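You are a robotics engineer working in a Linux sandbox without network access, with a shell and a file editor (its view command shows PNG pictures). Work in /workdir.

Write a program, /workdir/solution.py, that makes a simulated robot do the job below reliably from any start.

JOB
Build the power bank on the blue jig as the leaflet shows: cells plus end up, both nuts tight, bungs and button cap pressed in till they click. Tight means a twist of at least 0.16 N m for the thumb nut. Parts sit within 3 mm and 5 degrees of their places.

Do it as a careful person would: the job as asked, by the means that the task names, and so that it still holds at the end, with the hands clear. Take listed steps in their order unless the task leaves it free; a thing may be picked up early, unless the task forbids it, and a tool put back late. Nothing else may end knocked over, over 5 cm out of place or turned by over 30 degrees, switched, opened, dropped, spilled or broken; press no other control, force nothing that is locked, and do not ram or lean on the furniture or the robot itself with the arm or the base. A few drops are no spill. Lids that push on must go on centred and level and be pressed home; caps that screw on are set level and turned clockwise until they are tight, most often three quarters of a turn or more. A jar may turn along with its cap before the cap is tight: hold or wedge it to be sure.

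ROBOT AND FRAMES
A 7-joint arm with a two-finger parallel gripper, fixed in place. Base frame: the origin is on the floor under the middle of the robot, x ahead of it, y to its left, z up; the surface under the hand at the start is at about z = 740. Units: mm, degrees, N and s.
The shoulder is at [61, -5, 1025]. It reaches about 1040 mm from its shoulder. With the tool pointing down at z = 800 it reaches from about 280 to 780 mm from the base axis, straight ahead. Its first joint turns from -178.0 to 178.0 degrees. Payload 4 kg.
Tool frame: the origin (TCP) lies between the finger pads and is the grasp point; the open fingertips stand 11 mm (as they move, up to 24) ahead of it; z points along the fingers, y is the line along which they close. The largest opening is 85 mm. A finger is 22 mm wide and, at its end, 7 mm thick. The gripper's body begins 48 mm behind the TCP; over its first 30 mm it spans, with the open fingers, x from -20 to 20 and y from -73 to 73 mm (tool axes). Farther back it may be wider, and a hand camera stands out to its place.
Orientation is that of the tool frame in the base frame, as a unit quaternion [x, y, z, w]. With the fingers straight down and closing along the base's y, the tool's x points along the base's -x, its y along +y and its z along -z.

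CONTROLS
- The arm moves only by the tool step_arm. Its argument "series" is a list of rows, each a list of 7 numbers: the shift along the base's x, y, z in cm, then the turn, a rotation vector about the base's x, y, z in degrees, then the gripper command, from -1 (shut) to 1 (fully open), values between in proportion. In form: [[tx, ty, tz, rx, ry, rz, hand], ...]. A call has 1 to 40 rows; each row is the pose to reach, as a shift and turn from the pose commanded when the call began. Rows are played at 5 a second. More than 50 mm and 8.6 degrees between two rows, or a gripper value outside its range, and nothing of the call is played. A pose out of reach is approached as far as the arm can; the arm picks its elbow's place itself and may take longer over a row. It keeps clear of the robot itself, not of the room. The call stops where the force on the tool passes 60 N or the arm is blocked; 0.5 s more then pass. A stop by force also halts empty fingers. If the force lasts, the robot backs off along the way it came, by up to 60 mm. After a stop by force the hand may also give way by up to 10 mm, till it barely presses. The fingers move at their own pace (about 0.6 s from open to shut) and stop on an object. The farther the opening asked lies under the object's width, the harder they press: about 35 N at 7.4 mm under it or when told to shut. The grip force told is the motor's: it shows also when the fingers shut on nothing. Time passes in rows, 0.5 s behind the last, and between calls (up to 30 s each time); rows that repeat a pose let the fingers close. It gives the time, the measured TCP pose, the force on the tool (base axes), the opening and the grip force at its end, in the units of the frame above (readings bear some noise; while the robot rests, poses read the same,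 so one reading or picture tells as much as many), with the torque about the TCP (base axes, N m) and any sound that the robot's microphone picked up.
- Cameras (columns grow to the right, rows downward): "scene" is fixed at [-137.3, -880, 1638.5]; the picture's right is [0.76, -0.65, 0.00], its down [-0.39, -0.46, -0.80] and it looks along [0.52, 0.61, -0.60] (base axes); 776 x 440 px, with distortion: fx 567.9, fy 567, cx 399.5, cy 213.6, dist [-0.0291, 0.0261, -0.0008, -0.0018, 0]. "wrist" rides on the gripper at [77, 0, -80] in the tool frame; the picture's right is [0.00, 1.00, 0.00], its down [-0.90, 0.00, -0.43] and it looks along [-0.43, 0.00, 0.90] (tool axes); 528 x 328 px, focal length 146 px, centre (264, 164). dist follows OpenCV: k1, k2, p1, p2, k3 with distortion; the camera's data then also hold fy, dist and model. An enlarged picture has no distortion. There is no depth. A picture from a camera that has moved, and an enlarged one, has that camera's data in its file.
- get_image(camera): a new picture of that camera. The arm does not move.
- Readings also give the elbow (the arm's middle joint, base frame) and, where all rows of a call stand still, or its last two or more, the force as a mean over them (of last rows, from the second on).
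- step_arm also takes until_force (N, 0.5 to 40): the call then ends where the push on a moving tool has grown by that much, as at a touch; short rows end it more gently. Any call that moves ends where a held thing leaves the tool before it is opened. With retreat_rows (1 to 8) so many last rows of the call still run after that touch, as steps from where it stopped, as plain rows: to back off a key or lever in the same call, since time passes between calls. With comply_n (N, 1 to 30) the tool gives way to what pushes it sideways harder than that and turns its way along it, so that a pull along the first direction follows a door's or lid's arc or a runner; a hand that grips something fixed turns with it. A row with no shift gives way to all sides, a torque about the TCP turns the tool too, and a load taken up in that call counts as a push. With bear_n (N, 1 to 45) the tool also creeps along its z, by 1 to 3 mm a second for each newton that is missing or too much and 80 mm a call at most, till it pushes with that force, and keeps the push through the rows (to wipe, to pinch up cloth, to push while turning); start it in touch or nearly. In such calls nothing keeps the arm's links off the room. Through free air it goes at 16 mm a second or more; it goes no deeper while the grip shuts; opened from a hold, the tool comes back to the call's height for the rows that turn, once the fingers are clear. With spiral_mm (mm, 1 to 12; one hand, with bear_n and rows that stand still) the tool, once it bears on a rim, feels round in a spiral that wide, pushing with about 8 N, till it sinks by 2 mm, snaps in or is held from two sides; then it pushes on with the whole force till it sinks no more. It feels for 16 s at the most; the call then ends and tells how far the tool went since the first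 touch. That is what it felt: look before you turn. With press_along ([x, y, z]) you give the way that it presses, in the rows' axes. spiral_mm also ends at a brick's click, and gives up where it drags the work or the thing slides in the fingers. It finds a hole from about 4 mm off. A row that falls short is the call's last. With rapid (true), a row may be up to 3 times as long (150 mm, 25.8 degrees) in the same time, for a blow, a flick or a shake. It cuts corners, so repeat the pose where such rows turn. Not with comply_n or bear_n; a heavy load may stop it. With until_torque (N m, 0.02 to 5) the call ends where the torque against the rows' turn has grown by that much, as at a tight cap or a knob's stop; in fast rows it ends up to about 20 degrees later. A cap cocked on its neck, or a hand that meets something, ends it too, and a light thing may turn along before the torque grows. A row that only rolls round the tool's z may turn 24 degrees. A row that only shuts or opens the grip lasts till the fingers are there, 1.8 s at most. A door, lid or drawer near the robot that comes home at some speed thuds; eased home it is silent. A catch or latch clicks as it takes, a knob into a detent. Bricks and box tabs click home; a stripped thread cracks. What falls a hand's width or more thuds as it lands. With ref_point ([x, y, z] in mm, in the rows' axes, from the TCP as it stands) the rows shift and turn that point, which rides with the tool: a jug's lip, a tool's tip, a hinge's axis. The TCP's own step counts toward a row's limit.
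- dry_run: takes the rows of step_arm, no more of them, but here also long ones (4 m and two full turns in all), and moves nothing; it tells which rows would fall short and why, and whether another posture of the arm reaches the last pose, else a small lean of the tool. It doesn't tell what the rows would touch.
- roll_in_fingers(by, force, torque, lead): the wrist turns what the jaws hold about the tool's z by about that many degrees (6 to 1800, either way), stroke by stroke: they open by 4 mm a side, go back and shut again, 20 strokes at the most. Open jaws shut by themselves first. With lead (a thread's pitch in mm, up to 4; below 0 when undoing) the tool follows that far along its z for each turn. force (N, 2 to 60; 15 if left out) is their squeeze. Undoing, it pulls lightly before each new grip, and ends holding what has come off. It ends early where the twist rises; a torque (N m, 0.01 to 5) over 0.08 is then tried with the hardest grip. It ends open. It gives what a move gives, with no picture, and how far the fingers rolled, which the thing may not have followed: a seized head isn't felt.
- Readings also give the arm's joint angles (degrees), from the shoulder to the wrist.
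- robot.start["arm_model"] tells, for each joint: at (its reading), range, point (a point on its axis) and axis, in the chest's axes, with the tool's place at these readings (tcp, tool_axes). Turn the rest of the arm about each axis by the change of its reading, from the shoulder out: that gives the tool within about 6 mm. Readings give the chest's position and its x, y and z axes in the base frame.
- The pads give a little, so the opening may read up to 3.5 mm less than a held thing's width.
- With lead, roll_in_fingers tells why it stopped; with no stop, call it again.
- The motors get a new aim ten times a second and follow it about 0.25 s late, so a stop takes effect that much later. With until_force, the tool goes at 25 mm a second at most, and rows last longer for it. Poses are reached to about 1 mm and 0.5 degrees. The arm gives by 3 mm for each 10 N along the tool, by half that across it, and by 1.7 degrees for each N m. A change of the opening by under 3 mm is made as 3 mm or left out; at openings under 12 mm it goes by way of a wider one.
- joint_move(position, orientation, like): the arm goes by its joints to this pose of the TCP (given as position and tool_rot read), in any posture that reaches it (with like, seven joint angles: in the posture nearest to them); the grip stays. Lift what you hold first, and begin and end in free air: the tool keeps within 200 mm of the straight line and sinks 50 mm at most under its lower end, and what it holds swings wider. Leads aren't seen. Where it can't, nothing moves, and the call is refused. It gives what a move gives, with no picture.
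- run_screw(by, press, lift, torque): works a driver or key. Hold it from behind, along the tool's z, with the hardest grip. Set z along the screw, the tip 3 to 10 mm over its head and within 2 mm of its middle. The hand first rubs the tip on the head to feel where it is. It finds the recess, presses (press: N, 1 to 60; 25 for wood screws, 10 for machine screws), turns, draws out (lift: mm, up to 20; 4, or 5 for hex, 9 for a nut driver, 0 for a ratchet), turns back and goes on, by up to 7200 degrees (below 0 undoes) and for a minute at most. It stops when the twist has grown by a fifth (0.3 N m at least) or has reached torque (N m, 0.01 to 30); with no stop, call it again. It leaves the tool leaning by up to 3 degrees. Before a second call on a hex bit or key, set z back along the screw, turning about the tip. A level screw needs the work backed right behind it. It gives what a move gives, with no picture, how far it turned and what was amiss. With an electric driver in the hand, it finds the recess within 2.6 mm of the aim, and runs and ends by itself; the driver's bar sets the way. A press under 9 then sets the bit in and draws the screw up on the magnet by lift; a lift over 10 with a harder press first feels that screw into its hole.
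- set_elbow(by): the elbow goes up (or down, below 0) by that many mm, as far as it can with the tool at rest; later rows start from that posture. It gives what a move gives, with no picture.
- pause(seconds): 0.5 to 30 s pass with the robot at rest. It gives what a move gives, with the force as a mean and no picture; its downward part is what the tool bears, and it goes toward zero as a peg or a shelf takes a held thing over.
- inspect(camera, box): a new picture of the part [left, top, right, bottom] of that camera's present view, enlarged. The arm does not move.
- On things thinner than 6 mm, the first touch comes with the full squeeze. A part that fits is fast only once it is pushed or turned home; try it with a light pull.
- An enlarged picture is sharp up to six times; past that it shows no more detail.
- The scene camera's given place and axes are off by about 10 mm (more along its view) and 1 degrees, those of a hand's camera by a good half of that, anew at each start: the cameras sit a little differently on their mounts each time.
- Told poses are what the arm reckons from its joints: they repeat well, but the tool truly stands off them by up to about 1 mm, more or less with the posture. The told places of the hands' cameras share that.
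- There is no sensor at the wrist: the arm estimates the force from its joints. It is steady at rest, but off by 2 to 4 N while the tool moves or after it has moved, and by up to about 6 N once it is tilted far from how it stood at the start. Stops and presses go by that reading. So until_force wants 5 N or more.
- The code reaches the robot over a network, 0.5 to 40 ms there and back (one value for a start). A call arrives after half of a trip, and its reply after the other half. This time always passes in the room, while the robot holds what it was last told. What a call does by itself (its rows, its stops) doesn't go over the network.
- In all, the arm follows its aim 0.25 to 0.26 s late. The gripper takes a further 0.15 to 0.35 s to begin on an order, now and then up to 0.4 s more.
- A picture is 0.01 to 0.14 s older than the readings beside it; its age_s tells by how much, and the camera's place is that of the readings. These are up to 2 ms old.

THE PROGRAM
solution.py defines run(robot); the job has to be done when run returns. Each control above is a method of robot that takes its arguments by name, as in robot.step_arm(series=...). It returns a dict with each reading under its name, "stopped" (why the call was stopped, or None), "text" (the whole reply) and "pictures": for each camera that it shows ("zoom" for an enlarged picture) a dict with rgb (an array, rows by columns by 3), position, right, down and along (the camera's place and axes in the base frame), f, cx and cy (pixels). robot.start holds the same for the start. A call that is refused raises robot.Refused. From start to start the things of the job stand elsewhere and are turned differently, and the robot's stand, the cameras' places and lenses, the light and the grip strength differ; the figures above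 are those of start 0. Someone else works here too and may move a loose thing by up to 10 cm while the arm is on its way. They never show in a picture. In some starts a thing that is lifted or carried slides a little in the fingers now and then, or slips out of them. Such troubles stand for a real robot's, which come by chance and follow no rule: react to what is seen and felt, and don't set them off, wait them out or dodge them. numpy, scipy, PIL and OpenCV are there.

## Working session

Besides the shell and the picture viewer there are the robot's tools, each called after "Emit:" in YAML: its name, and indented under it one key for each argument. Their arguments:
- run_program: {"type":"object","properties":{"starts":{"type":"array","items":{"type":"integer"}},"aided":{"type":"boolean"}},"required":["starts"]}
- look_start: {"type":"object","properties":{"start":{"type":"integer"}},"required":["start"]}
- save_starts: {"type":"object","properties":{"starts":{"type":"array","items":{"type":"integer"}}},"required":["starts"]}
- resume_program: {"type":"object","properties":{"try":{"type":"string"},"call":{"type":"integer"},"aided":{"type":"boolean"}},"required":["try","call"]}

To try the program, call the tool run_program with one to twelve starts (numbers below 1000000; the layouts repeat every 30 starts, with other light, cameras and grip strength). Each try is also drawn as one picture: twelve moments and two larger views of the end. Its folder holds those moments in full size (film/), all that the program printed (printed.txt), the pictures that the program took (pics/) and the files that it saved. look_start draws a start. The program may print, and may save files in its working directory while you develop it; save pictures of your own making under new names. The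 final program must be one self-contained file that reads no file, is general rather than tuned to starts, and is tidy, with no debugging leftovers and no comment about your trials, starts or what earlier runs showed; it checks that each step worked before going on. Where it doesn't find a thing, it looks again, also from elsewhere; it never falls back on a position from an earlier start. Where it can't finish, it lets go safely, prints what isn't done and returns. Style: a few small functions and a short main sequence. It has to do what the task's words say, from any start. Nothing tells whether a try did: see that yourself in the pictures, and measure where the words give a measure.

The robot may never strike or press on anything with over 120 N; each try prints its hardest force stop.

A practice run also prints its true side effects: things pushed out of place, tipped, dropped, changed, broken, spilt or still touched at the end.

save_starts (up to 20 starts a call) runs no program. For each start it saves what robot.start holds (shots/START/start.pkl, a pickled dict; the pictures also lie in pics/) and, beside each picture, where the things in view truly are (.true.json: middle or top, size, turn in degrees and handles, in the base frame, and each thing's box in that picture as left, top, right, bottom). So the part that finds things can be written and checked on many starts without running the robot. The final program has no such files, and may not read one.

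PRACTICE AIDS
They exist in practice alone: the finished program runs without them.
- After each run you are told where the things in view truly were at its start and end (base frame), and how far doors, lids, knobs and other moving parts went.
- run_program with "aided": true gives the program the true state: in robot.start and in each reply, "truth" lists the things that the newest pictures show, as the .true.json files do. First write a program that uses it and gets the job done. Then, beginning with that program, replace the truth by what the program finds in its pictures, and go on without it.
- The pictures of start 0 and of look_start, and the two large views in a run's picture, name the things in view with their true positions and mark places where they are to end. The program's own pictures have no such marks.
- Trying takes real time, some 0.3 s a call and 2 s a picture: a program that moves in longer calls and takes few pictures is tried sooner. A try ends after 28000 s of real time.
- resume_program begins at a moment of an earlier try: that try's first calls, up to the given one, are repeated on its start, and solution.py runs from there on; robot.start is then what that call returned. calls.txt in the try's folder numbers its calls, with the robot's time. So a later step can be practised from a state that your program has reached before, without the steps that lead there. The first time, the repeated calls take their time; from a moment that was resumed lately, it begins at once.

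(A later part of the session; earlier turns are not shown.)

```bash
cd /workdir && cat src/00_head.py src/05_dbg.py src/10_geom.py src/20_arm.py src/25_kinds.py
```

```text
"""Builds the power bank on its jig.

The hand camera surveys the table, and models of the parts are fitted to the edges in its
pictures. Each part is looked at closely, taken with a grip that suits both its spot and its
seat, measured in the hand, put in by feel and checked. Units: mm, degrees and N; poses are
4 x 4 matrices in the base frame.
"""
from contextlib import contextmanager, suppress
from copy import copy
from dataclasses import dataclass, field
from functools import lru_cache
from itertools import islice, product

import cv2
import numpy as np
from numpy.linalg import inv, norm
from scipy.spatial import ConvexHull
from scipy.spatial.transform import Rotation


class Trouble(Exception):
    """A step did not work."""


from devlog import say, show, desc, checkpoint  # DBG
# ---------------------------------------------------------------- geometry

UP = np.array([0.0, 0.0, 1.0])


def frame(place=(0, 0, 0), turn=(0, 0, 0)):
    """A pose from a place and a rotation vector."""
    pose = np.eye(4)
    pose[:3, :3] = Rotation.from_rotvec(turn, degrees=True).as_matrix()
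    pose[:3, 3] = place
    return pose


def carry(pose, points):
    return np.asarray(points, float) @ pose[:3, :3].T + pose[:3, 3]


def nudged(pose, shift=(0, 0, 0), turn=(0, 0, 0)):
    """The pose shifted, and turned about its own origin, both in the base's axes."""
    out = frame(pose[:3, 3] + shift, turn)
    out[:3, :3] = out[:3, :3] @ pose[:3, :3]
    return out


def turn_between(start, end):
    return Rotation.from_matrix(end[:3, :3] @ start[:3, :3].T).as_rotvec(degrees=True)


def shift_between(start, end):
    return end[:3, 3] - start[:3, 3]


def blend(start, end, share):
    return nudged(start, share * shift_between(start, end), share * turn_between(start, end))


def heading(vector):
    return np.degrees(np.arctan2(vector[..., 1], vector[..., 0]))


def wrapped(degrees):
    return (degrees + 180) % 360 - 180


def angle(a, b):
    return np.degrees(np.arccos(np.clip(a @ b / norm(a) / norm(b), -1, 1)))


def ring(length, width, radius, z, x=0.0, y=0.0):
    """A level rectangle with rounded corners."""
    quarter = np.repeat(np.arange(4), 7)
    a = (quarter + np.tile(np.linspace(0, 1, 7), 4)) * np.pi / 2
    centres = np.array([(1, 1), (-1, 1), (-1, -1), (1, -1)])[quarter] * (
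        length / 2 - radius, width / 2 - radius)
    return np.c_[centres + radius * np.c_[np.cos(a), np.sin(a)] + (x, y), np.full(28, z)]


def circle(diameter, z, x=0.0, y=0.0):
    return ring(diameter, diameter, diameter / 2, z, x, y)


def block(length, width, radius, low, high, x=0.0, y=0.0, bevel=0.0):
    """The corners of a convex body with a rounded footprint and bevelled rims."""
    inner = (length - 2 * bevel, width - 2 * bevel, max(radius - bevel, 0))
    return np.vstack([ring(*inner, low, x, y), ring(length, width, radius, low + bevel, x, y),
                      ring(length, width, radius, high - bevel, x, y), ring(*inner, high, x, y)])


def faces(solid):
    """The planes that bound a convex body."""
    return np.unique(ConvexHull(solid).equations.round(5), axis=0)


def drum(diameter, low, high, x=0.0, y=0.0, bevel=0.0):
    return block(diameter, diameter, diameter / 2, low, high, x, y, bevel)


# ---------------------------------------------------------------- the arm

SHOULDER = np.array([60.0, 0.0, 1025.0])
UPPER_ARM, FOREARM, WRIST_TO_TCP = 420.8, 314.3, 310.0
WIDEST = 85.0


def tool_pose(place, yaw, lean=0.0):
    """Fingers down, the camera's side heading `yaw`, the fingers leaning to that side."""
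    return frame(place, (0, 0, yaw)) @ frame(turn=(180, 0, 0)) @ frame(turn=(0, lean, 0))


def bearing(place):
    return heading(place - SHOULDER)


def twist(tool):
    """How far the camera's side is turned from facing away from the robot."""
    return wrapped(heading(tool[..., :3, 1]) + 90 - bearing(tool[..., :3, 3]))


def wrist(tool):
    return tool[..., :3, 3] - WRIST_TO_TCP * tool[..., :3, 2] - SHOULDER


def posture(tools):
    """The joint angles for each pose, with the elbow straight up and the forearm least rolled."""
    at = wrist(tools)
    reach = ((at ** 2).sum(-1) - UPPER_ARM ** 2 - FOREARM ** 2) / (2 * UPPER_ARM * FOREARM)
    base, elbow = np.arctan2(at[..., 1], at[..., 0]), np.arccos(reach.clip(-1, 1))
    shoulder = (np.arctan2(norm(at[..., :2], axis=-1), at[..., 2])
                - np.arctan2(FOREARM * np.sin(elbow), UPPER_ARM + FOREARM * np.cos(elbow)))
    forearm = Rotation.from_euler("ZY", np.stack([base, shoulder + elbow], -1)).as_matrix()
    hand = (tools[..., :3, :3].swapaxes(-1, -2) @ forearm).T
    side = np.copysign(1, hand[0, 2])
    return np.degrees([base, shoulder, 0 * base, elbow, -np.arctan2(side * hand[1, 2], side * hand[0, 2]),
                       side * np.arccos(hand[2, 2].clip(-1, 1)),
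                       np.arctan2(side * hand[2, 1], side * hand[2, 0])])


def tool_at(joints):
    """The tool's pose at these joint angles."""
    pose = frame(SHOULDER, UP * joints[0])
    for bend, length, roll in zip(joints[1::2], (UPPER_ARM, FOREARM, WRIST_TO_TCP), joints[2::2]):
        pose = pose @ frame(turn=(0, bend, 0)) @ frame(UP * length, -UP * roll)
    return pose @ frame(turn=UP * 180)


def strain(tools):
    """How near each pose is to the arm's limits: 0 is easy, 1 and more is out of reach."""
    at, (*_, elbow, _, bend, spin) = wrist(tools), abs(posture(tools))
    return np.max([(norm(at + 40 * UP, axis=-1) - 675) / 40, (220 - norm(at[..., :2], axis=-1)) / 100,
                   (elbow - 130) / 10, (bend - 95) / 15, (30 - bend) / 20, (spin - 120) / 50],
                  axis=0).clip(0)


def reachable(tool, out=np.inf):
    """The pose moved toward the robot or away from it, as little as brings it within the arm's
    limits and no farther out than `out`."""
    place, shifts = (tool[:3, 3] - SHOULDER) * (1, 1, 0), np.array(sorted(range(-500, 201, 2), key=abs))
    poses = np.repeat(tool[None], len(shifts), 0)
    poses[:, :3, 3] += shifts[:, None] * place / norm(place)
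    elbow, _, bend = abs(posture(poses)[3:6])
    return poses[np.argmax((elbow > 26) & (elbow < 142) & (bend < 112) & (norm(place) + shifts < out))]


def climb(tool, points, level, far):
    """Poses that take these points in the tool frame up to `level`; for a far way, also
    in from the table's far side."""
    rises = np.linspace(0, max(0, level - carry(tool, points)[:, 2].min()), 4)[1:]
    poses = [reachable(nudged(tool, UP * rise)) for rise in rises]
    return poses + [reachable(poses[-1], 630)] * bool(far)


def fingertips(opening):
    """How far the fingertips stand ahead of the TCP."""
    return np.sqrt(57.15 ** 2 - (opening / 2 - 6) ** 2) - 32.55


def hand_boxes(opening):
    """The hand as boxes in the tool frame, each by its least and greatest corner."""
    half, tip = opening / 2, fingertips(opening)
    finger = [((-11, half, tip - 38), (11, half + 7, tip)),
              ((-8, half + 7, tip - 38), (8, half + 14, tip - 5)),
              ((-14, half, tip - 52), (14, half + 30, tip - 36)),
              ((-19, 0.5 * half + 3, -90), (19, 64 + 0.22 * half, tip - 48))]
    pairs = [box for (x0, y0, z0), (x1, y1, z1) in finger
             for box in (((x0, y0, z0), (x1, y1, z1)), ((x0, -y1, z0), (x1, -y0, z1)))]
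    body = [((-20, -42, -100), (20, 42, -48)), ((-45, -45, -350), (45, 45, -100)),
            ((62, -15, -120), (99, 15, -81)), ((-53, -20, -130), (-20, 20, -84)),
            ((35, -8, -135), (62, 8, -105)), ((35, -48, -180), (82, 48, -135))]
    return np.array(pairs + body, float)


@lru_cache
def hand_points(*openings):
    """Points all over the hand at these openings, those of the fingers first."""
    points = []
    for k, boxes in enumerate(zip(*map(hand_boxes, openings))):
        for low, high in np.unique(boxes, axis=0):
            counts = ((high - low) / (3.5 if k < 4 else 4.8 if low[2] > -200 else 11)).astype(int) + 2
            grid = np.array(list(product(*map(np.linspace, low, high, counts))))
            points.append(grid[(np.isclose(grid, low) | np.isclose(grid, high)).any(1)])
    return np.vstack(points).astype(np.float32)


class Arm:
    """Moves the robot by absolute poses and keeps its latest readings."""

    def __init__(self, robot):
        self.robot, self.asked, self.sounds = robot, WIDEST, []
        self.note(robot.start)

    def note(self, reply, aim=None):
        """Takes over the readings; `aim` is the pose commanded, where that is known."""
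        self.reply, self.opening = reply, reply["opening"]
        self.sounds += [reply.get("heard")]
        self.pose = frame(reply["position"],
                          Rotation.from_quat(reply["tool_rot"]).as_rotvec(degrees=True))
        lost = aim is None or norm(shift_between(aim, self.pose)) > 1.2
        self.aim = self.pose if lost else blend(aim, self.pose, 0.25)
        return reply

    @property
    def gripping(self):
        return self.opening > self.asked + min(1 + self.asked, 3)

    def near(self, pose):
        return norm(shift_between(pose, self.pose)) < 5 and norm(turn_between(pose, self.pose)) < 3

    def move(self, *poses, opening=None, step=40.0, rest=1, **stops):
        """Goes through the poses in straight rows, until it falls short or is stopped;
        returns why it was stopped."""
        self.asked = self.asked if opening is None else float(np.clip(opening, 0, WIDEST))
        path = [self.aim]
        for pose in poses:
            start = path[-1]
            count = int(max(norm(shift_between(start, pose)) / step,
                            norm(turn_between(start, pose)) / 8) + 0.999)
            path += [blend(start, pose, (k + 1) / count) for k in range(count)]
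        path = path[1:] + path[-1:] * max(rest, len(path) == 1)
        start, size = self.aim, 40 if stops else 20
        for first in range(0, len(path), size):
            part = path[first:first + size]
            rows = [[*(shift_between(start, pose) / 10), *turn_between(start, pose),
                     2 * self.asked / WIDEST - 1] for pose in part]
            reply = self.robot.step_arm(series=np.array(rows).tolist(), **stops)
            start = part[-1]
            self.note(reply, None if reply["stopped"] else start)
            if reply["stopped"] or not self.near(start):
                return reply["stopped"]

    def go(self, *poses, **options):
        """A move through free air."""
        if self.move(*poses, **options):
            raise Trouble(self.reply["stopped"].split(";")[0])

    def travel(self, goal, points, level, opening=None):
        """Goes to a pose while these points of the hand and its load pass above `level`.
        If the arm doesn't get there, or only in a contorted way, it takes a fresh posture."""
        for last in (False, True):
            rise, fall = (climb(pose, points, level, norm(shift_between(self.aim, goal)[:2]) > 150)
                          for pose in (self.aim, goal))
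            over = [climb(pose, points, level, False)[-1] for pose in self.arc(rise[-1], fall[-1])]
            self.go(*rise, *over, *fall[::-1], goal, opening=opening)
            if last or self.near(goal) and abs(self.reply["joint angles"] - posture(goal)).max() < 50:
                return self.near(goal)
            say("astray", self.reply["joint angles"], posture(goal), shift_between(goal, self.pose))  # DBG
            self.go(*climb(self.aim, points, level + 30, True))
            with suppress(self.robot.Refused):
                self.unwind(climb(goal, points, level + 30, True)[-1], points, level + 30)

    def arc(self, *ends):
        """Poses from one to another that lead round the robot's base and don't wind up the wrist."""
        polar = np.array([(bearing(pose[:3, 3]), norm((pose[:3, 3] - SHOULDER)[:2]), pose[2, 3],
                           twist(pose)) for pose in ends])
        last_joint = self.reply["joint angles"][-1]
        polar[0, 3] = last_joint + wrapped(polar[0, 3] - last_joint)
        tilts = [frame(turn=(0, 0, -around - turned)) @ pose
                 for pose, (around, _, _, turned) in zip(ends, polar)]
        for share in np.linspace(0, 1, int(abs(polar[1] - polar[0])[[0, 3]].max() / 15) + 2):
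            around, out, z, turned = polar[0] + share * (polar[1] - polar[0])
            pose = frame(turn=(0, 0, around + turned)) @ blend(*tilts, share)
            pose[:3, 3] = carry(frame(SHOULDER * (1, 1, 0), (0, 0, around)), (out, 0, z))
            yield pose

    def unwind(self, goal, points, level):
        """Goes by the joints, bit by bit, to the best posture for a pose high in the air."""
        start, end = np.array(self.reply["joint angles"]), posture(goal)
        count = int(max(abs(end - start) / (40, 30, 40, 30, 40, 30, 150))) + 1
        for joints in np.linspace(start, end, count + 1)[1:]:
            pose = climb(tool_at(joints), points, level, True)[-1]
            self.note(self.robot.joint_move(
                position=pose[:3, 3].tolist(), like=joints.tolist(),
                orientation=Rotation.from_matrix(pose[:3, :3]).as_quat().tolist()))
            if self.reply["stopped"]:
                raise Trouble(self.reply["stopped"].split(";")[0])

    def lower(self, tool, *heights, force=6):
        """Lowers the tool by feel through these heights above a pose, slowly near each of them;
        returns the height at which it ended."""
        path = {round(height + near, 1) for height in heights for near in range(-2, 3)
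                if heights[-1] <= height + near < self.aim[2, 3] - tool[2, 3] - 0.5}
        self.move(*(nudged(tool, UP * height) for height in sorted(path, reverse=True)),
                  step=4, until_force=force)
        say("lower", heights, "end", shift_between(tool, self.pose), bool(self.reply["stopped"]), self.reply["wrist_force"], self.reply["wrist_torque"], self.opening)  # DBG
        return self.pose[2, 3] - tool[2, 3]


# ---------------------------------------------------------------- what the things look like

def tinted(hue, least, most=2.0):
    """Rates pixels by their hue and saturation, where the table counts as white."""
    def rate(rgb):
        red, green, blue = cv2.split(rgb)
        strength, shade = cv2.cartToPolar(red - (green + blue) / 2, 0.866 * (green - blue))
        strength /= cv2.max(cv2.max(red, green), blue) + 0.1
        return (np.clip(2 - abs(wrapped(np.degrees(shade) - hue)) / 18, 0, 1)
                * np.clip(np.minimum(strength / least - 0.5, 3 - 2 * strength / most), 0, 1))
    return rate


def dark(rgb):
    return np.clip((0.55 - cv2.max(rgb[..., 0], cv2.max(rgb[..., 1], rgb[..., 2]))) / 0.25, 0, 1)


def pale(rgb):
    return 4 * np.log(rgb[..., 1] + 0.1) - 3 * GREY(rgb)


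def deep_blue(rgb):
    """Full for a bung's blue, half for the jig's."""
    return (BLUE(rgb) + np.clip(6 * tinted(219, 0.53)(rgb) - 2.6, 0, 1)) / 2


def circles(diameter, z, *places):
    return [circle(diameter, z, x) for x in places or (0,)]


def both_ends(height, *rings):
    """The rings on top, and the same on the underside."""
    return [*rings, *((points * (1, 1, -1) + (0, 0, height))[::-1] for points in rings)]


ON_SIDE, ON_END, OVER = (90, 0, 0), (0, 90, 0), (180, 0, 0)


@dataclass(eq=False)
class Kind:
    """A model whose origin is the middle of its underside, with x along its length."""
    name: str
    colour: object                             # rates pixels; None for bare steel
    bodies: list                               # convex bodies that make its silhouette
    marks: list = field(default_factory=list)  # flat outlines, seen where they run anticlockwise, or bodies
    holes: list = field(default_factory=list)  # marks that are darker within
    extras: list = field(default_factory=list)  # more bodies, that only stand in the way
    count: int = 1
    period: int = 180    # it looks the same after this turn about z; 0 if it is round
    flips: bool = False    # either end may be up
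    loose: bool = True
    tumbles: tuple = ()  # the turns that lay it on the other sides that it can rest on
    floors: tuple = ()   # the heights at which other things rest on it
    grip: tuple = (0, 0, 0)  # the width to grip, and from what height to what height
    badge: object = None     # points that lack its colour on the top side only

    def __post_init__(self):
        self.corners, self.hull = np.vstack(self.bodies), np.vstack(self.bodies + self.extras * self.loose)
        self.size = np.ptp(self.corners, axis=0).tolist()
        self.middle = (self.corners.min(0) + self.corners.max(0)) / 2
        self.flip = frame(self.middle, OVER) @ frame(-self.middle)

    def twins(self):
        """The turns about its middle that leave it the same."""
        return np.array([frame(turn=UP * spin) @ flip for flip in (np.eye(4), self.flip)[:1 + self.flips]
                         for spin in range(0, 360, self.period or 15)])

    def resting(self, turn):
        """Its pose when it is turned so and touches a level floor, its middle over the origin."""
        points, middle = carry(frame(turn=turn), self.hull), carry(frame(turn=turn), self.middle)
        return frame((-middle[0], -middle[1], -points[:, 2].min()), turn)

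    def rests(self, leaning=False):
        """The ways it can rest or lean on a level floor, each with its period about the vertical."""
        if leaning:
            return [(self.resting(carry(frame(turn=UP * way), (tilt, 0, 0))), 360) for tilt in range(
                20, 90 if self.flips else 170, 25) for way in range(0, self.period or 1, 45)]
        return [(self.resting(turn), self.period if max(turn) % 180 == 0 else 180 if self.flips else 360)
                for turn in ((0, 0, 0), *self.tumbles)]


RODS, PITCH = (-69, 69), 0.8
STEEL = [drum(5, 24, 120, x) for x in RODS]
POCKETS = (-52.5, -31.5, -10.5, 10.5, 31.5, 52.5)
SLOTS, PORT = (-32, 32), 7.2  # where the board's ports are, and how wide
BLUE, GREY = tinted(219, 0.25), tinted(220, 0.06, 0.22)
SOCKETS = [block(23.5, 15.5, 0, 8, 16, 116.5, -75), block(23.5, 15.5, 0, 8, 16, 116.5, -25),
           drum(16.5, 8, 16, 116.5, 25)]
SLOPE = frame(turn=(120, 0, 0))  # the leaflet leans back; it is known by its blue panel

JIG = Kind("jig", BLUE, [block(209.2, 84.5, 0, 0, 12)], loose=False, floors=(12,),
           marks=[ring(209.2, 84.5, 0, 12), *(ring(5.4, 43.6, 0, 19.7, x) for x in (-82.1, 82.1)),
                  *(ring(29.8, 5.4, 0, 19.7, x, y) for x in (-64.6, 64.6) for y in (-19.1, 19.1)),
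                  *(circle(7.6, 13.8, x, y) for x in (-95.9, 95.9) for y in (-33.4, 33.4))],
           extras=[block(36, 44, 0, 12, 21, x) for x in (-67, 67)])
TRAY = Kind("tray", GREY, [block(300, 206, 0, 0, 8)], period=360, loose=False, floors=(8, 16),
            marks=[body[-28:] for body in SOCKETS],
            holes=[ring(13, 5.6, 0, 16, 116.5, -75), ring(13, 5.6, 0, 16, 116.5, -25),
                   circle(7.4, 16, 116.5, 25)],
            extras=SOCKETS + [drum(4, 8, 13, 60, y) for y in (-75, -25, 25, 75)]
            + [block(8, 16, 0, 8, 16, x, y) for x in (-113, -17) for y in (-65, 0, 65)])
RACK = Kind("rack", GREY, [block(200, 100, 3, 0, 25)], loose=False, floors=(8, 25))
LEAFLET = Kind("leaflet", BLUE, [carry(SLOPE, block(150, 60.3, 0, 0, 0.2, 0, 45))], period=360,
               loose=False, extras=[carry(SLOPE, block(420, 30, 0, 0, 40, 118, up))
                                    for up in range(15, 300, 30)])
CRADLE = Kind("cradle", dark, [block(158, 32, 3, 0, 10), block(152, 26, 2, 10, 24)],
              marks=circles(18.9, 24, *POCKETS) + STEEL, extras=STEEL,
              grip=(26, 11, 24), tumbles=[(97, 0, 0)])
CELL = Kind("cell", tinted(258, 0.16), [drum(18.2, 0, 64.5, bevel=0.7)], count=6, period=0,
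            marks=[circle(15.4, 64.6), circle(7.8, 65)], grip=(18.3, 0, 64.5),
            tumbles=[ON_SIDE, OVER], badge=circle(11.5, 64.5))
PILLAR = Kind("pillar", tinted(42, 0.3), [drum(11.6, 0, 46, bevel=0.6)], count=2, period=0,
              holes=both_ends(46, circle(6, 46)), flips=True, grip=(11.6, 0, 46), tumbles=[ON_SIDE])
BAR = Kind("contact bar", tinted(3, 0.22), [block(150, 24, 2, 0, 9)],
           marks=both_ends(9, *circles(6.2, 9, *RODS)), grip=(24, 0, 9), tumbles=[OVER, ON_SIDE],
           badge=np.vstack(circles(2, 9, *POCKETS)))
SPACER = Kind("spacer", pale, [drum(11.7, 0, 9, bevel=0.4)], count=2, period=0, flips=True,
              marks=both_ends(9, circle(11, 9)), holes=both_ends(9, circle(6, 9)),
              grip=(11.7, 0, 9), tumbles=[ON_SIDE])
BOARD = Kind("board", tinted(148, 0.14), [block(150, 24, 1, 0, 1.8)],
             marks=both_ends(1.8, *circles(6.1, 1.8, *RODS)), grip=(24, 0, 1.8), tumbles=[OVER, (130, 0, 0)],
             extras=[block(36, 8, 0, 1.8, 9), *(block(14.6, PORT - 4, 0, 1.8, 12, x) for x in SLOTS)],
             badge=np.vstack(circles(3, 1.8, -52, *SLOTS, 52, -15, 15)))
SLEEVE = Kind("sleeve", tinted(23, 0.3), [block(158, 32, 2.8, 0, 91)], flips=True,
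              marks=both_ends(91, ring(154, 28, 1, 91)), grip=(32, 0, 91), tumbles=[ON_SIDE])
LID = Kind("lid", dark, [block(158, 32, 3, 0, 8)], grip=(32, 0, 8), tumbles=[ON_SIDE], flips=True,
           marks=both_ends(8, *circles(6.1, 8, *RODS), circle(7.4, 8),
                           *(ring(13.2, 5.6, 0, 8, x) for x in SLOTS)))
NUT = Kind("thumb nut", None, [drum(22.4, 0, 12, bevel=0.8)], count=2, period=0,
           marks=both_ends(12, circle(20.8, 12)), holes=both_ends(12, circle(5.5, 12)),
           grip=(22.4, 0, 12), tumbles=[ON_SIDE])
CAP = Kind("button cap", tinted(54, 0.3), [drum(14, 6, 16.4, bevel=1.2), drum(6.9, 0, 7)],
           marks=[circle(11.6, 16.4), circle(6.9, 0)[::-1]], period=0, grip=(14, 6, 16.4),
           tumbles=[ON_SIDE, OVER])
BUNG = Kind("bung", deep_blue, [block(19, 12, 1.8, 7, 16, bevel=0.9), block(12.5, 4.7, 0, 0, 8)],
            marks=[ring(12.5, 4.7, 0, 0)[::-1]], count=2, grip=(12, 7, 16),
            tumbles=[ON_SIDE, ON_END, OVER])
FLAT = (BAR, BOARD, LID)
FINGERS = Kind("fingers", None, [carry(frame((0, y, -7.9), (90, 0, 0)), block(21.9, 38.6, 4.5, -3.25, 3.25))
                                 for y in (-46.1, 46.1)])
ROD = Kind("rod", None, [drum(5, 100, 120, bevel=0.9)], period=0)


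@dataclass(eq=False)
class Thing:
    kind: Kind
    pose: np.ndarray
    score: float = 0.0
    seated: bool = False
    held: np.ndarray = None  # its pose in the tool frame while it is in the hand

    @property
    def middle(self):
        return carry(self.pose, self.kind.middle)

    @property
    def bottom(self):
        return carry(self.pose, self.kind.hull)[:, 2].min()

    @property
    def top(self):
        return carry(self.pose, self.kind.corners)[:, 2].max()

    def gap(self, point):
        """How far a point lies beside the thing, seen from above; below 0 if it lies within."""
        outline = ConvexHull(carry(self.pose, self.kind.corners)[:, :2]).equations
        return max(outline @ (*point[:2], 1))

    def matches(self, pose):
        """Whether it is at this pose, or looks so."""
        return any(norm(shift_between(self.pose @ twin, pose)) < 2.5 and norm(turn_between(self.pose @ twin, pose)) < 9
                   for twin in self.kind.twins())

    def levelled(self):
        """The thing turned about its middle onto the side that is nearest to facing down."""
        up = self.pose[2, :3]
        sides = np.vstack([np.eye(3), [up * (1, 1, 0) / (norm(up[:2]) + 1e-9) * (not self.kind.period)]])
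        side = max([*sides, *-sides], key=lambda side: side @ up)
        turn = Rotation.align_vectors([UP], [self.pose[:3, :3] @ side])[0].as_rotvec(degrees=True)
        return Thing(self.kind, nudged(self.pose @ frame(self.kind.middle), turn=turn) @ frame(-self.kind.middle))

    def shifts(self):
        """The thing, and if it is long also shifted along itself, where a fit may settle apart."""
        return [Thing(self.kind, self.pose @ frame((x, 0, 0)))
                for x in ((0, -6, 6, -21, 21, -42, 42) if self.kind.size[0] > 100 else (0,))]

    def tilts(self):
        """The thing, which is long, tipped in various ways on the floor that it rests on."""
        along, bottom = self.pose[:3, 0], self.bottom
        for roll, pitch in product((0, -12, 12, -28, 28), (0, -7, 7, -16, 16)):
            turn = roll * along + pitch * np.cross(UP, along)
            thing = Thing(self.kind, frame(self.middle, turn) @ frame(-self.middle) @ self.pose)
            yield Thing(self.kind, nudged(thing.pose, UP * (bottom - thing.bottom)))

    def solids(self):
        return [carry(self.pose, body) for body in self.kind.bodies + self.kind.extras]
```

```bash
cd /workdir && cat src/30_view.py src/40_find.py
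```

```text
# ---------------------------------------------------------------- the hand camera

MOUNT = np.array([[0, -0.90286, -0.42993, 77], [1, 0, 0, 0],
                  [0, -0.42993, 0.90286, -80], [0, 0, 0, 1]])
FOCAL, PICTURE = 145.6, np.array([528.0, 328.0])
RIM, MARK, HOLE = range(3)


class Camera:
    """The hand camera, with its place on the hand and the colour that it gives the table."""

    def __init__(self, arm):
        self.arm, self.mount, self.white = arm, MOUNT, np.ones(3, np.float32)

    def look(self, point, width):
        """An enlarged picture that is about `width` mm wide at the point."""
        x, y, z = carry(inv(self.arm.pose @ self.mount), point)
        half = PICTURE / 2 * np.clip(width * FOCAL / z / PICTURE[0], 1 / 7, 1)
        middle = np.clip(PICTURE / 2 + FOCAL * np.array([x, y]) / z, half, PICTURE - half)
        box = np.r_[middle - half, middle + half].tolist()
        reply = self.arm.robot.inspect(camera="wrist", box=box)
        return View(self, reply["pictures"]["zoom"])

    def station(self, point, distance, turned=0, lean=0, aside=0):
        """A tool pose within reach that has the point in clear view, that far ahead and aside."""
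        poses = []
        for more in range(-60, 51, 5):
            pose = tool_pose(point, bearing(point) + turned, lean)
            outward = frame(turn=(0, 0, bearing(point)))[:3, 1]
            pose = nudged(pose, turn=-more * outward) @ frame((-70, aside, 80 - distance))
            poses.append((strain(pose) + abs(more) / 100, pose))
        return min(poses, key=lambda pair: pair[0])[1]


class View:
    """A picture with the pose of the tool that took it."""

    def __init__(self, camera, picture):
        self.camera, self.tones = camera, {}
        self.focal, self.centre = picture["f"], np.array([picture["cx"], picture["cy"]]) - 0.5
        self.rgb = cv2.GaussianBlur(picture["rgb"].astype(np.float32), (0, 0), 0.8)
        axes = np.array([picture["right"], picture["down"], picture["along"]]).T
        self.tool = frame(camera.arm.pose[:3, 3],
                          Rotation.from_matrix(axes @ MOUNT[:3, :3].T).as_rotvec(degrees=True))
        self.screens = [faces(carry(self.tool, list(product(*box.T))))
                        for box in hand_boxes(camera.arm.opening)[:9]]

    def behind(self, solids):
        """The same view, aware that these solids hide what is behind them."""
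        view = copy(self)
        view.screens = self.screens[:9] + [faces(solid) for solid in solids]
        return view

    @property
    def eye(self):
        return self.tool @ self.camera.mount

    def project(self, points):
        seen = carry(inv(self.eye), points)
        return seen[..., :2] / np.maximum(seen[..., 2:], 1) * self.focal + self.centre

    def scale(self, point):
        """Pixels to the mm at a point."""
        return self.focal / max(carry(inv(self.eye), point)[2], 1)

    def shows(self, points, margin=3):
        """Which of the points are in the picture and not hidden."""
        pixels, eye = self.project(points), self.eye[:3, 3]
        seen = (pixels > margin).all(1) & (pixels < PICTURE - 1 - margin).all(1)
        for planes in self.screens:
            slope = (points - eye) @ planes[:, :3].T + 1e-9
            cut = (0.2 - planes[:, :3] @ eye - planes[:, 3]) / slope
            enter, leave = np.where(slope < 0, cut, 0).max(1), np.where(slope > 0, cut, 1).min(1)
            seen &= enter > np.minimum(leave, 0.99)
        return seen

    def tone(self, kind):
        """How much each pixel has the colour of this kind."""
        if kind.colour not in self.tones:
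            blown = ((self.rgb.max(2) > 245) & (self.rgb.min(2) > 185))[..., None]
            self.tones[kind.colour] = kind.colour(np.where(blown, 1.3, self.rgb / self.camera.white))
        return self.tones[kind.colour]

    def outline(self, kind, pose, count):
        """Points on the model's edges, their normals in the picture, and the sorts of edge."""
        loops, rims, eye = [], len(kind.bodies), carry(inv(pose), self.eye[:3, 3])
        for k, points in enumerate(kind.bodies + kind.marks + kind.holes):
            pixels = self.project(carry(pose, points)).astype(np.float32)
            facing = np.cross(points[7] - points[0], points[14] - points[7])
            if len(points) > 28 or angle(facing, eye - points[0]) < 72:
                hull = cv2.convexHull(pixels, returnPoints=False)[:, 0]
                hull = np.r_[hull, hull[0]]
                steps = np.diff(pixels[hull], axis=0)
                sides = np.maximum(norm(steps, axis=1), 1e-6)
                sort = RIM if k < rims else MARK if k < rims + len(kind.marks) else HOLE
                loops.append((points[hull], pixels[hull[1:]], sides,
                              steps[:, ::-1] * (1, -1) / sides[:, None], sort))
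        gap = sum(loop[2].sum() for loop in loops) / count
        found = []
        for k, (points, _, sides, normals, sort) in enumerate(loops):
            ends = np.r_[0, np.cumsum(sides)]
            number = max(int(ends[-1] / gap * (2 if sort == HOLE else 1)), 6)
            along = (np.arange(number) + 0.5) * ends[-1] / number
            side = np.searchsorted(ends, along) - 1
            share = ((along - ends[side]) / sides[side])[:, None]
            spots = points[side] * (1 - share) + points[side + 1] * share
            keep = np.ones(number, bool)
            for _, corners, _, outward, _ in (loops[:k] + loops[k + 1:rims]) * (sort == RIM):
                offsets = self.project(carry(pose, spots))[:, None] - corners
                keep &= (offsets * outward).sum(2).max(1) > -0.5
            found.append((spots[keep], normals[side][keep], np.full(keep.sum(), sort)))
        return [np.concatenate(column) for column in zip(*found)]

    def edges(self, kind, pose, reach):
        """Pairs points of the model with the picture's edges up to `reach` pixels from them."""
        points, normals, sort = self.outline(kind, pose, 160)
        seen = self.shows(carry(pose, points))
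        points, normals, sort = points[seen], normals[seen], sort[seen]
        pixels = self.project(carry(pose, points))
        if not len(points):
            return points, pixels, normals, np.zeros(0)
        offsets = np.arange(-int(2 * reach) - 5, int(2 * reach) + 6) / 2
        line = (pixels[:, None] + offsets[:, None] * normals[:, None]).astype(np.float32)
        colours = sample(self.rgb, line)
        slope = norm(colours[:, 5:-3] - colours[:, 3:-5], axis=2)
        weight = slope / (slope + 0.05 * colours[:, 4:-4].mean(2) + 2)
        aside = (normals[:, None, ::-1] * (0.75, -0.75)).astype(np.float32)
        across = norm(sample(self.rgb, line + aside) - sample(self.rgb, line - aside), axis=2)
        weight /= 1 + (across[:, 4:-4] / (slope + 1e-3)) ** 2
        weight[sort == HOLE] *= (colours[:, 5:-3] > colours[:, 3:-5]).mean(2)[sort == HOLE]
        if kind.colour:
            tone = sample(self.tone(kind), line)
            weight[sort == RIM] *= np.clip(2 * (tone[:, :-8] - tone[:, 8:]), 0.25, 1)[sort == RIM]
        offsets = offsets[5:-5]
        before, peak, after = slope[:, :-2], slope[:, 1:-1], slope[:, 2:]
        weight = weight[:, 1:-1] * ((peak >= before) & (peak > after))
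        best = np.arange(len(points)), np.argmax(
            weight * np.sqrt(peak) * np.exp(-(offsets / reach) ** 2), axis=1)
        fine = (before - after)[best] / np.minimum((before - 2 * peak + after)[best], -1e-6)
        pixels += (offsets[best[1]] + np.clip(fine, -1, 1) / 4)[:, None] * normals
        return points, pixels, normals, weight[best]

    def evidence(self, kind, shrink):
        """For 16 ways of the normal, maps of the edges of each sort."""
        def small(picture):
            return cv2.resize(picture, None, fx=shrink, fy=shrink, interpolation=cv2.INTER_AREA)

        def slopes(picture):
            return [cv2.Sobel(picture, -1, x, 1 - x) / 8 for x in (1, 0)]

        rgb = small(self.rgb)
        across, down = slopes(rgb / (cv2.blur(rgb.mean(2), (3, 3))[..., None] + 40)
                              * np.float32(0.25) + np.log(rgb + 20) * np.float32(0.75))
        xx, xy, yy = (across * across).sum(2), (across * down).sum(2), (down * down).sum(2)
        strength = np.sqrt(xx + yy)
        tone = slopes(small(self.tone(kind))) if kind.colour else None
        maps = np.zeros((3, 16, *strength.shape), np.float32)
        for way in range(16):
            c, s = np.float32(np.cos(way * np.pi / 8)), np.float32(np.sin(way * np.pi / 8))
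            share = (c * c * xx + 2 * c * s * xy + s * s * yy) / (xx + yy + 1e-9)
            edge = share ** 3 * strength / (strength + 0.06)
            gate = np.clip(-6 * (c * tone[0] + s * tone[1]), 0.25, 1) if tone else 1
            rising = c * across[..., 1] + s * down[..., 1] > 0
            for sort, layer in ((RIM, edge * gate), (MARK, edge), (HOLE, edge * rising)):
                maps[sort, way] = cv2.GaussianBlur(layer, (3, 3), 0)
        return np.pad(maps, ((0, 0), (0, 0), (1, 1), (1, 1)), constant_values=0.12)


def sample(picture, places):
    return cv2.remap(picture, places, None, cv2.INTER_LINEAR, borderMode=cv2.BORDER_REPLICATE)


# ---------------------------------------------------------------- finding and measuring things

RESTING = (20, 20, 1.0, 0.5, 0.5, 20)  # how far a pose may be off: shifts, then turns
TIPPED = (20, 20, 5, 20, 20, 20)


def adjust(kind, views, place, slack, reaches):
    """Finds the numbers for which the pose `place(numbers)` best fits the pictures' edges."""
    numbers, firmness = np.zeros(len(slack)), np.diag(1 / np.square(slack))
    for reach in reaches:
        pairs = [(view, *view.edges(kind, place(numbers), reach)) for view in views]

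        def misses(values):
            pose = place(values)
            return np.concatenate([((view.project(carry(pose, points)) - pixels) * normals).sum(1)
                                   for view, points, pixels, normals, _ in pairs])

        weight = np.concatenate([pair[-1] for pair in pairs]) ** 2
        miss = misses(numbers)
        slope = np.array([misses(numbers + 0.01 * unit) - miss for unit in np.eye(len(slack))]) * 100
        change = np.zeros(len(slack))
        for _ in range(5):
            trust = weight / (1 + (3 * (miss + change @ slope) / reach) ** 2) / reach
            change = -np.linalg.solve(slope * trust @ slope.T + firmness,
                                      slope @ (trust * miss) + firmness @ numbers)
        numbers = numbers + change
    return place(numbers)


def rate(kind, pose, views):
    """How well the pictures bear out the model's outline on all of its sides, from 0 to 1.
    Each picture may be a little off, as the arm's poses are."""
    borne, wanted = np.zeros(8), np.zeros(8)
    for view in views:
        reach = max(1.5, 0.6 * view.scale(pose[:3, 3]))
        own = adjust(kind, [view], lambda numbers: nudged(pose, view.eye[:3, :2] @ numbers),
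                     (0.2, 0.2), (2 * reach, reach)[:2 * len(views) - 2])
        points, pixels, normals, weight = view.edges(kind, own, reach)
        miss = ((view.project(carry(own, points)) - pixels) * normals).sum(1)
        sides = np.cos(np.radians(heading(normals)[:, None] - np.arange(0, 360, 45))).clip(0) ** 4
        borne += weight * np.exp(-(miss / reach) ** 2) @ sides
        wanted += sides.sum(0)
    return np.exp(np.log((borne + 0.25) / (wanted + 1) + 0.04).mean())


def fit(thing, views, slack=RESTING, off=2.0, axes=np.eye(3)):
    """The thing moved onto its edges from up to `off` mm away; the slack is along `axes`."""
    kind, pivot = thing.kind, thing.pose @ frame(thing.kind.middle)

    def place(numbers):
        return nudged(pivot, axes @ numbers[:3], axes @ numbers[3:]) @ frame(-kind.middle)

    widest = max(2.5, off * max(view.scale(thing.middle) for view in views))
    pose = adjust(kind, views, place, slack, np.geomspace(widest, max(1.5, widest / 6), 5))
    return Thing(kind, pose, rate(kind, pose, views))


def scan(kind, views, poses, shifts, step):
    """Scores every pose at every shift, coarsely."""
    middle = carry(poses[0], kind.middle)
    scores = np.zeros((len(poses), len(shifts)))
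    for view in views:
        shrink = min(1.0, 1.2 / step / view.scale(middle))
        maps = view.evidence(kind, shrink)
        moves = view.project(middle + shifts) - view.project(middle)
        for score, pose in zip(scores, poses):
            points, normals, sort = view.outline(kind, pose, 48)
            at = np.rint((view.project(carry(pose, points)) + moves[:, None] + 0.5) * shrink + 0.5)
            at = np.clip(at, 0, np.array(maps.shape[:1:-1]) - 1).astype(int)
            way = np.rint(heading(normals) / 22.5).astype(int) % 16
            share = 1 / np.sqrt(((normals @ normals.T) ** 4).sum(1))
            score += np.sqrt(maps[sort, way, at[..., 1], at[..., 0]]) @ share / share.sum() / len(views)
    return scores ** 2


def search(kind, views, spot, span, floors, tries=3, leaning=False):
    """The likeliest way for a thing of this kind to rest within `span` mm of the spot."""
    step, poses = span / 10, []
    for rest, period in kind.rests(leaning):
        length = np.ptp(carry(rest, kind.corners), axis=0)[:2].max()
        yaws = np.linspace(0, period, int(np.radians(period) * length / step / 3.5) + 1, False)
        poses += [frame((*spot[:2], floors[0]), (0, 0, yaw)) @ rest for yaw in yaws
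                  if kind is not LEAFLET or abs(yaw - 90) < 40]
    grid = np.linspace(-span, span, 21)
    shifts = np.array(list(product(np.subtract(floors, floors[0]), grid, grid)))[:, ::-1]
    scores = scan(kind, views, poses, shifts, step).reshape(len(poses), len(floors), -1)
    tops, picks = scores.max(2), []
    for k, level in zip(*np.unravel_index(np.argsort(-tops, axis=None), tops.shape)):
        pose = nudged(poses[k], shifts[level * scores.shape[2] + scores[k, level].argmax()])
        if len(picks) == tries * len(floors) or tops[k, level] < 0.7 * tops.max():
            break
        if all(level != other or norm(turn_between(pose, near)) > 25 for other, near in picks):
            picks.append((level, pose))
    return best_of(fit(Thing(kind, pose), views, TIPPED if leaning else RESTING, 2 * step + leaning)
                   for _, pose in picks)


def best_of(things):
    return max(things, key=lambda thing: thing.score, default=None)


def upside_down(thing, views):
    """Whether the pictures show the thing's badge on its underside rather than on its top."""
    kind, vote = thing.kind, 0
    for view, (pose, sign) in product(views, ((thing.pose, 1), (thing.pose @ kind.flip, -1))):
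        points = carry(pose, kind.badge)
        facing = np.cos(np.radians(angle(pose[:3, 2], view.eye[:3, 3] - points[0])))
        tones = sample(view.tone(kind), view.project(points)[None].astype(np.float32))[0]
        vote += sign * max(facing - 0.1, 0) * (0.5 - tones) @ view.shows(points)
    say("vote", vote / len(kind.badge))  # DBG
    return vote < 0


def measure(guess, views, floors):
    """How a thing near the guess rests, whether flat on a floor or leaning on something.
    The ends of a nut look alike, so it keeps those of the guess."""
    kind, spot, span = guess.kind, guess.middle, 7 + 0.05 * max(guess.kind.size)
    flat = search(kind, views, spot, span, floors, 4)
    flat = best_of(fit(start, views) for start in (*flat.shifts(), guess.levelled()))
    tipped = [fit(flat, views, TIPPED, 3)]
    if flat.score < 0.65 and kind.size[0] < 30:
        tipped += [search(kind, views, spot, span, floors[:1], 8, leaning=True)]
    elif flat.score < 0.55:
        tipped += [fit(start, views, TIPPED, 6) for start in flat.tilts()]
    tipped = fit(best_of(tipped), views, TIPPED, 2)
    flat = best_of([flat, fit(tipped.levelled(), views)])
    say("measure", desc(flat), desc(tipped))  # DBG
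    [show(view, flat, tipped) for view in views]  # DBG
    best = tipped if tipped.score > flat.score + 0.05 else flat
    if (kind.badge is not None and upside_down(best, views)
            or kind is NUT and best.pose[:3, 2] @ (guess.pose[:3, 2] + 0.8 * UP) < 0):
        best.pose = best.pose @ kind.flip
    return best


def hints(kind, view, z, known):
    """How much each pixel suggests a thing of this kind, outside of the known solids."""
    if kind.colour in (None, pale):
        size = int(26 * view.focal / (view.eye[2, 3] - z)) | 1
        light, window = np.log(view.rgb[..., 1] + 20), np.ones((size, size), np.uint8)
        picture = 3 * (cv2.morphologyEx(light, cv2.MORPH_CLOSE, window)
                       - cv2.morphologyEx(light, cv2.MORPH_OPEN, window))
    else:
        picture = view.tone(kind) ** 2
    for solid in known:
        pixels = cv2.convexHull(view.project(solid).clip(-9999, 9999).astype(np.int32))
        cv2.fillConvexPoly(picture, pixels, 0)
        cv2.polylines(picture, [pixels], True, 0, 5)
    return np.minimum(picture, 1)


def spots(kind, views, area, z, known):
    """Places in the area (least and greatest x, y) where such a thing may be, the likeliest first."""
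    corner, size = area[0], ((area[1] - area[0]) / 2).astype(int)
    total, cover = np.zeros((2, size[1], size[0]), np.float32)
    for view in views:
        lens = np.array([[view.focal, 0, view.centre[0]], [0, view.focal, view.centre[1]], [0, 0, 1]])
        warp = lens @ inv(view.eye)[:3] @ [[2, 0, corner[0]], [0, 2, corner[1]], [0, 0, z], [0, 0, 1]]
        picture = hints(kind, view, z, known)
        for layer, source in ((total, picture), (cover, np.ones_like(picture))):
            layer += cv2.warpPerspective(source, warp, tuple(map(int, size)),
                                         flags=cv2.INTER_LINEAR | cv2.WARP_INVERSE_MAP)
    radius = max(kind.size[:2]) / 4
    heat = cv2.GaussianBlur(total / np.maximum(cover, 1), (0, 0), radius * 0.6)
    least = 0.02 * kind.size[1] / kind.size[0]
    while heat.max() > max(least, 0):
        _, top, _, at = cv2.minMaxLoc(heat)
        least = max(least, top * 0.08)
        cv2.circle(heat, at, int(radius * 1.5) + 2, 0, -1)
        yield np.r_[corner + 2 * np.array(at), z]


def calibrate(camera, jig, views, play):
    """Corrects the camera's place on the hand from views of the jig, whose height is known.
    The camera may turn about the TCP, and shift by about `play` mm."""
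    def place(numbers):
        camera.mount = frame(numbers[4:7], numbers[7:]) @ mount
        return frame(jig.pose[:3, 3] + numbers[:3], UP * (heading(jig.pose[:3, 0]) + numbers[3]))

    mount, slack = camera.mount, (20, 20, 0.01, 5, play, play, play, 1, 1, 1)
    pose = adjust(JIG, views, place, slack, np.geomspace(4 + 4.5 * play, 1.5, 10))
    return Thing(JIG, pose, rate(JIG, pose, views))


def align(camera, view):
    """Shifts the camera's place on the hand so that it sees the open fingers where they are."""
    fingers, view.screens = Thing(FINGERS, view.tool), []
    for off in (3, 0.5):
        fingers = fit(fingers, [view], (5, 5, 5, 0.01, 0.01, 0.01), off)
    camera.mount = inv(fingers.pose) @ view.eye
    return fingers
```

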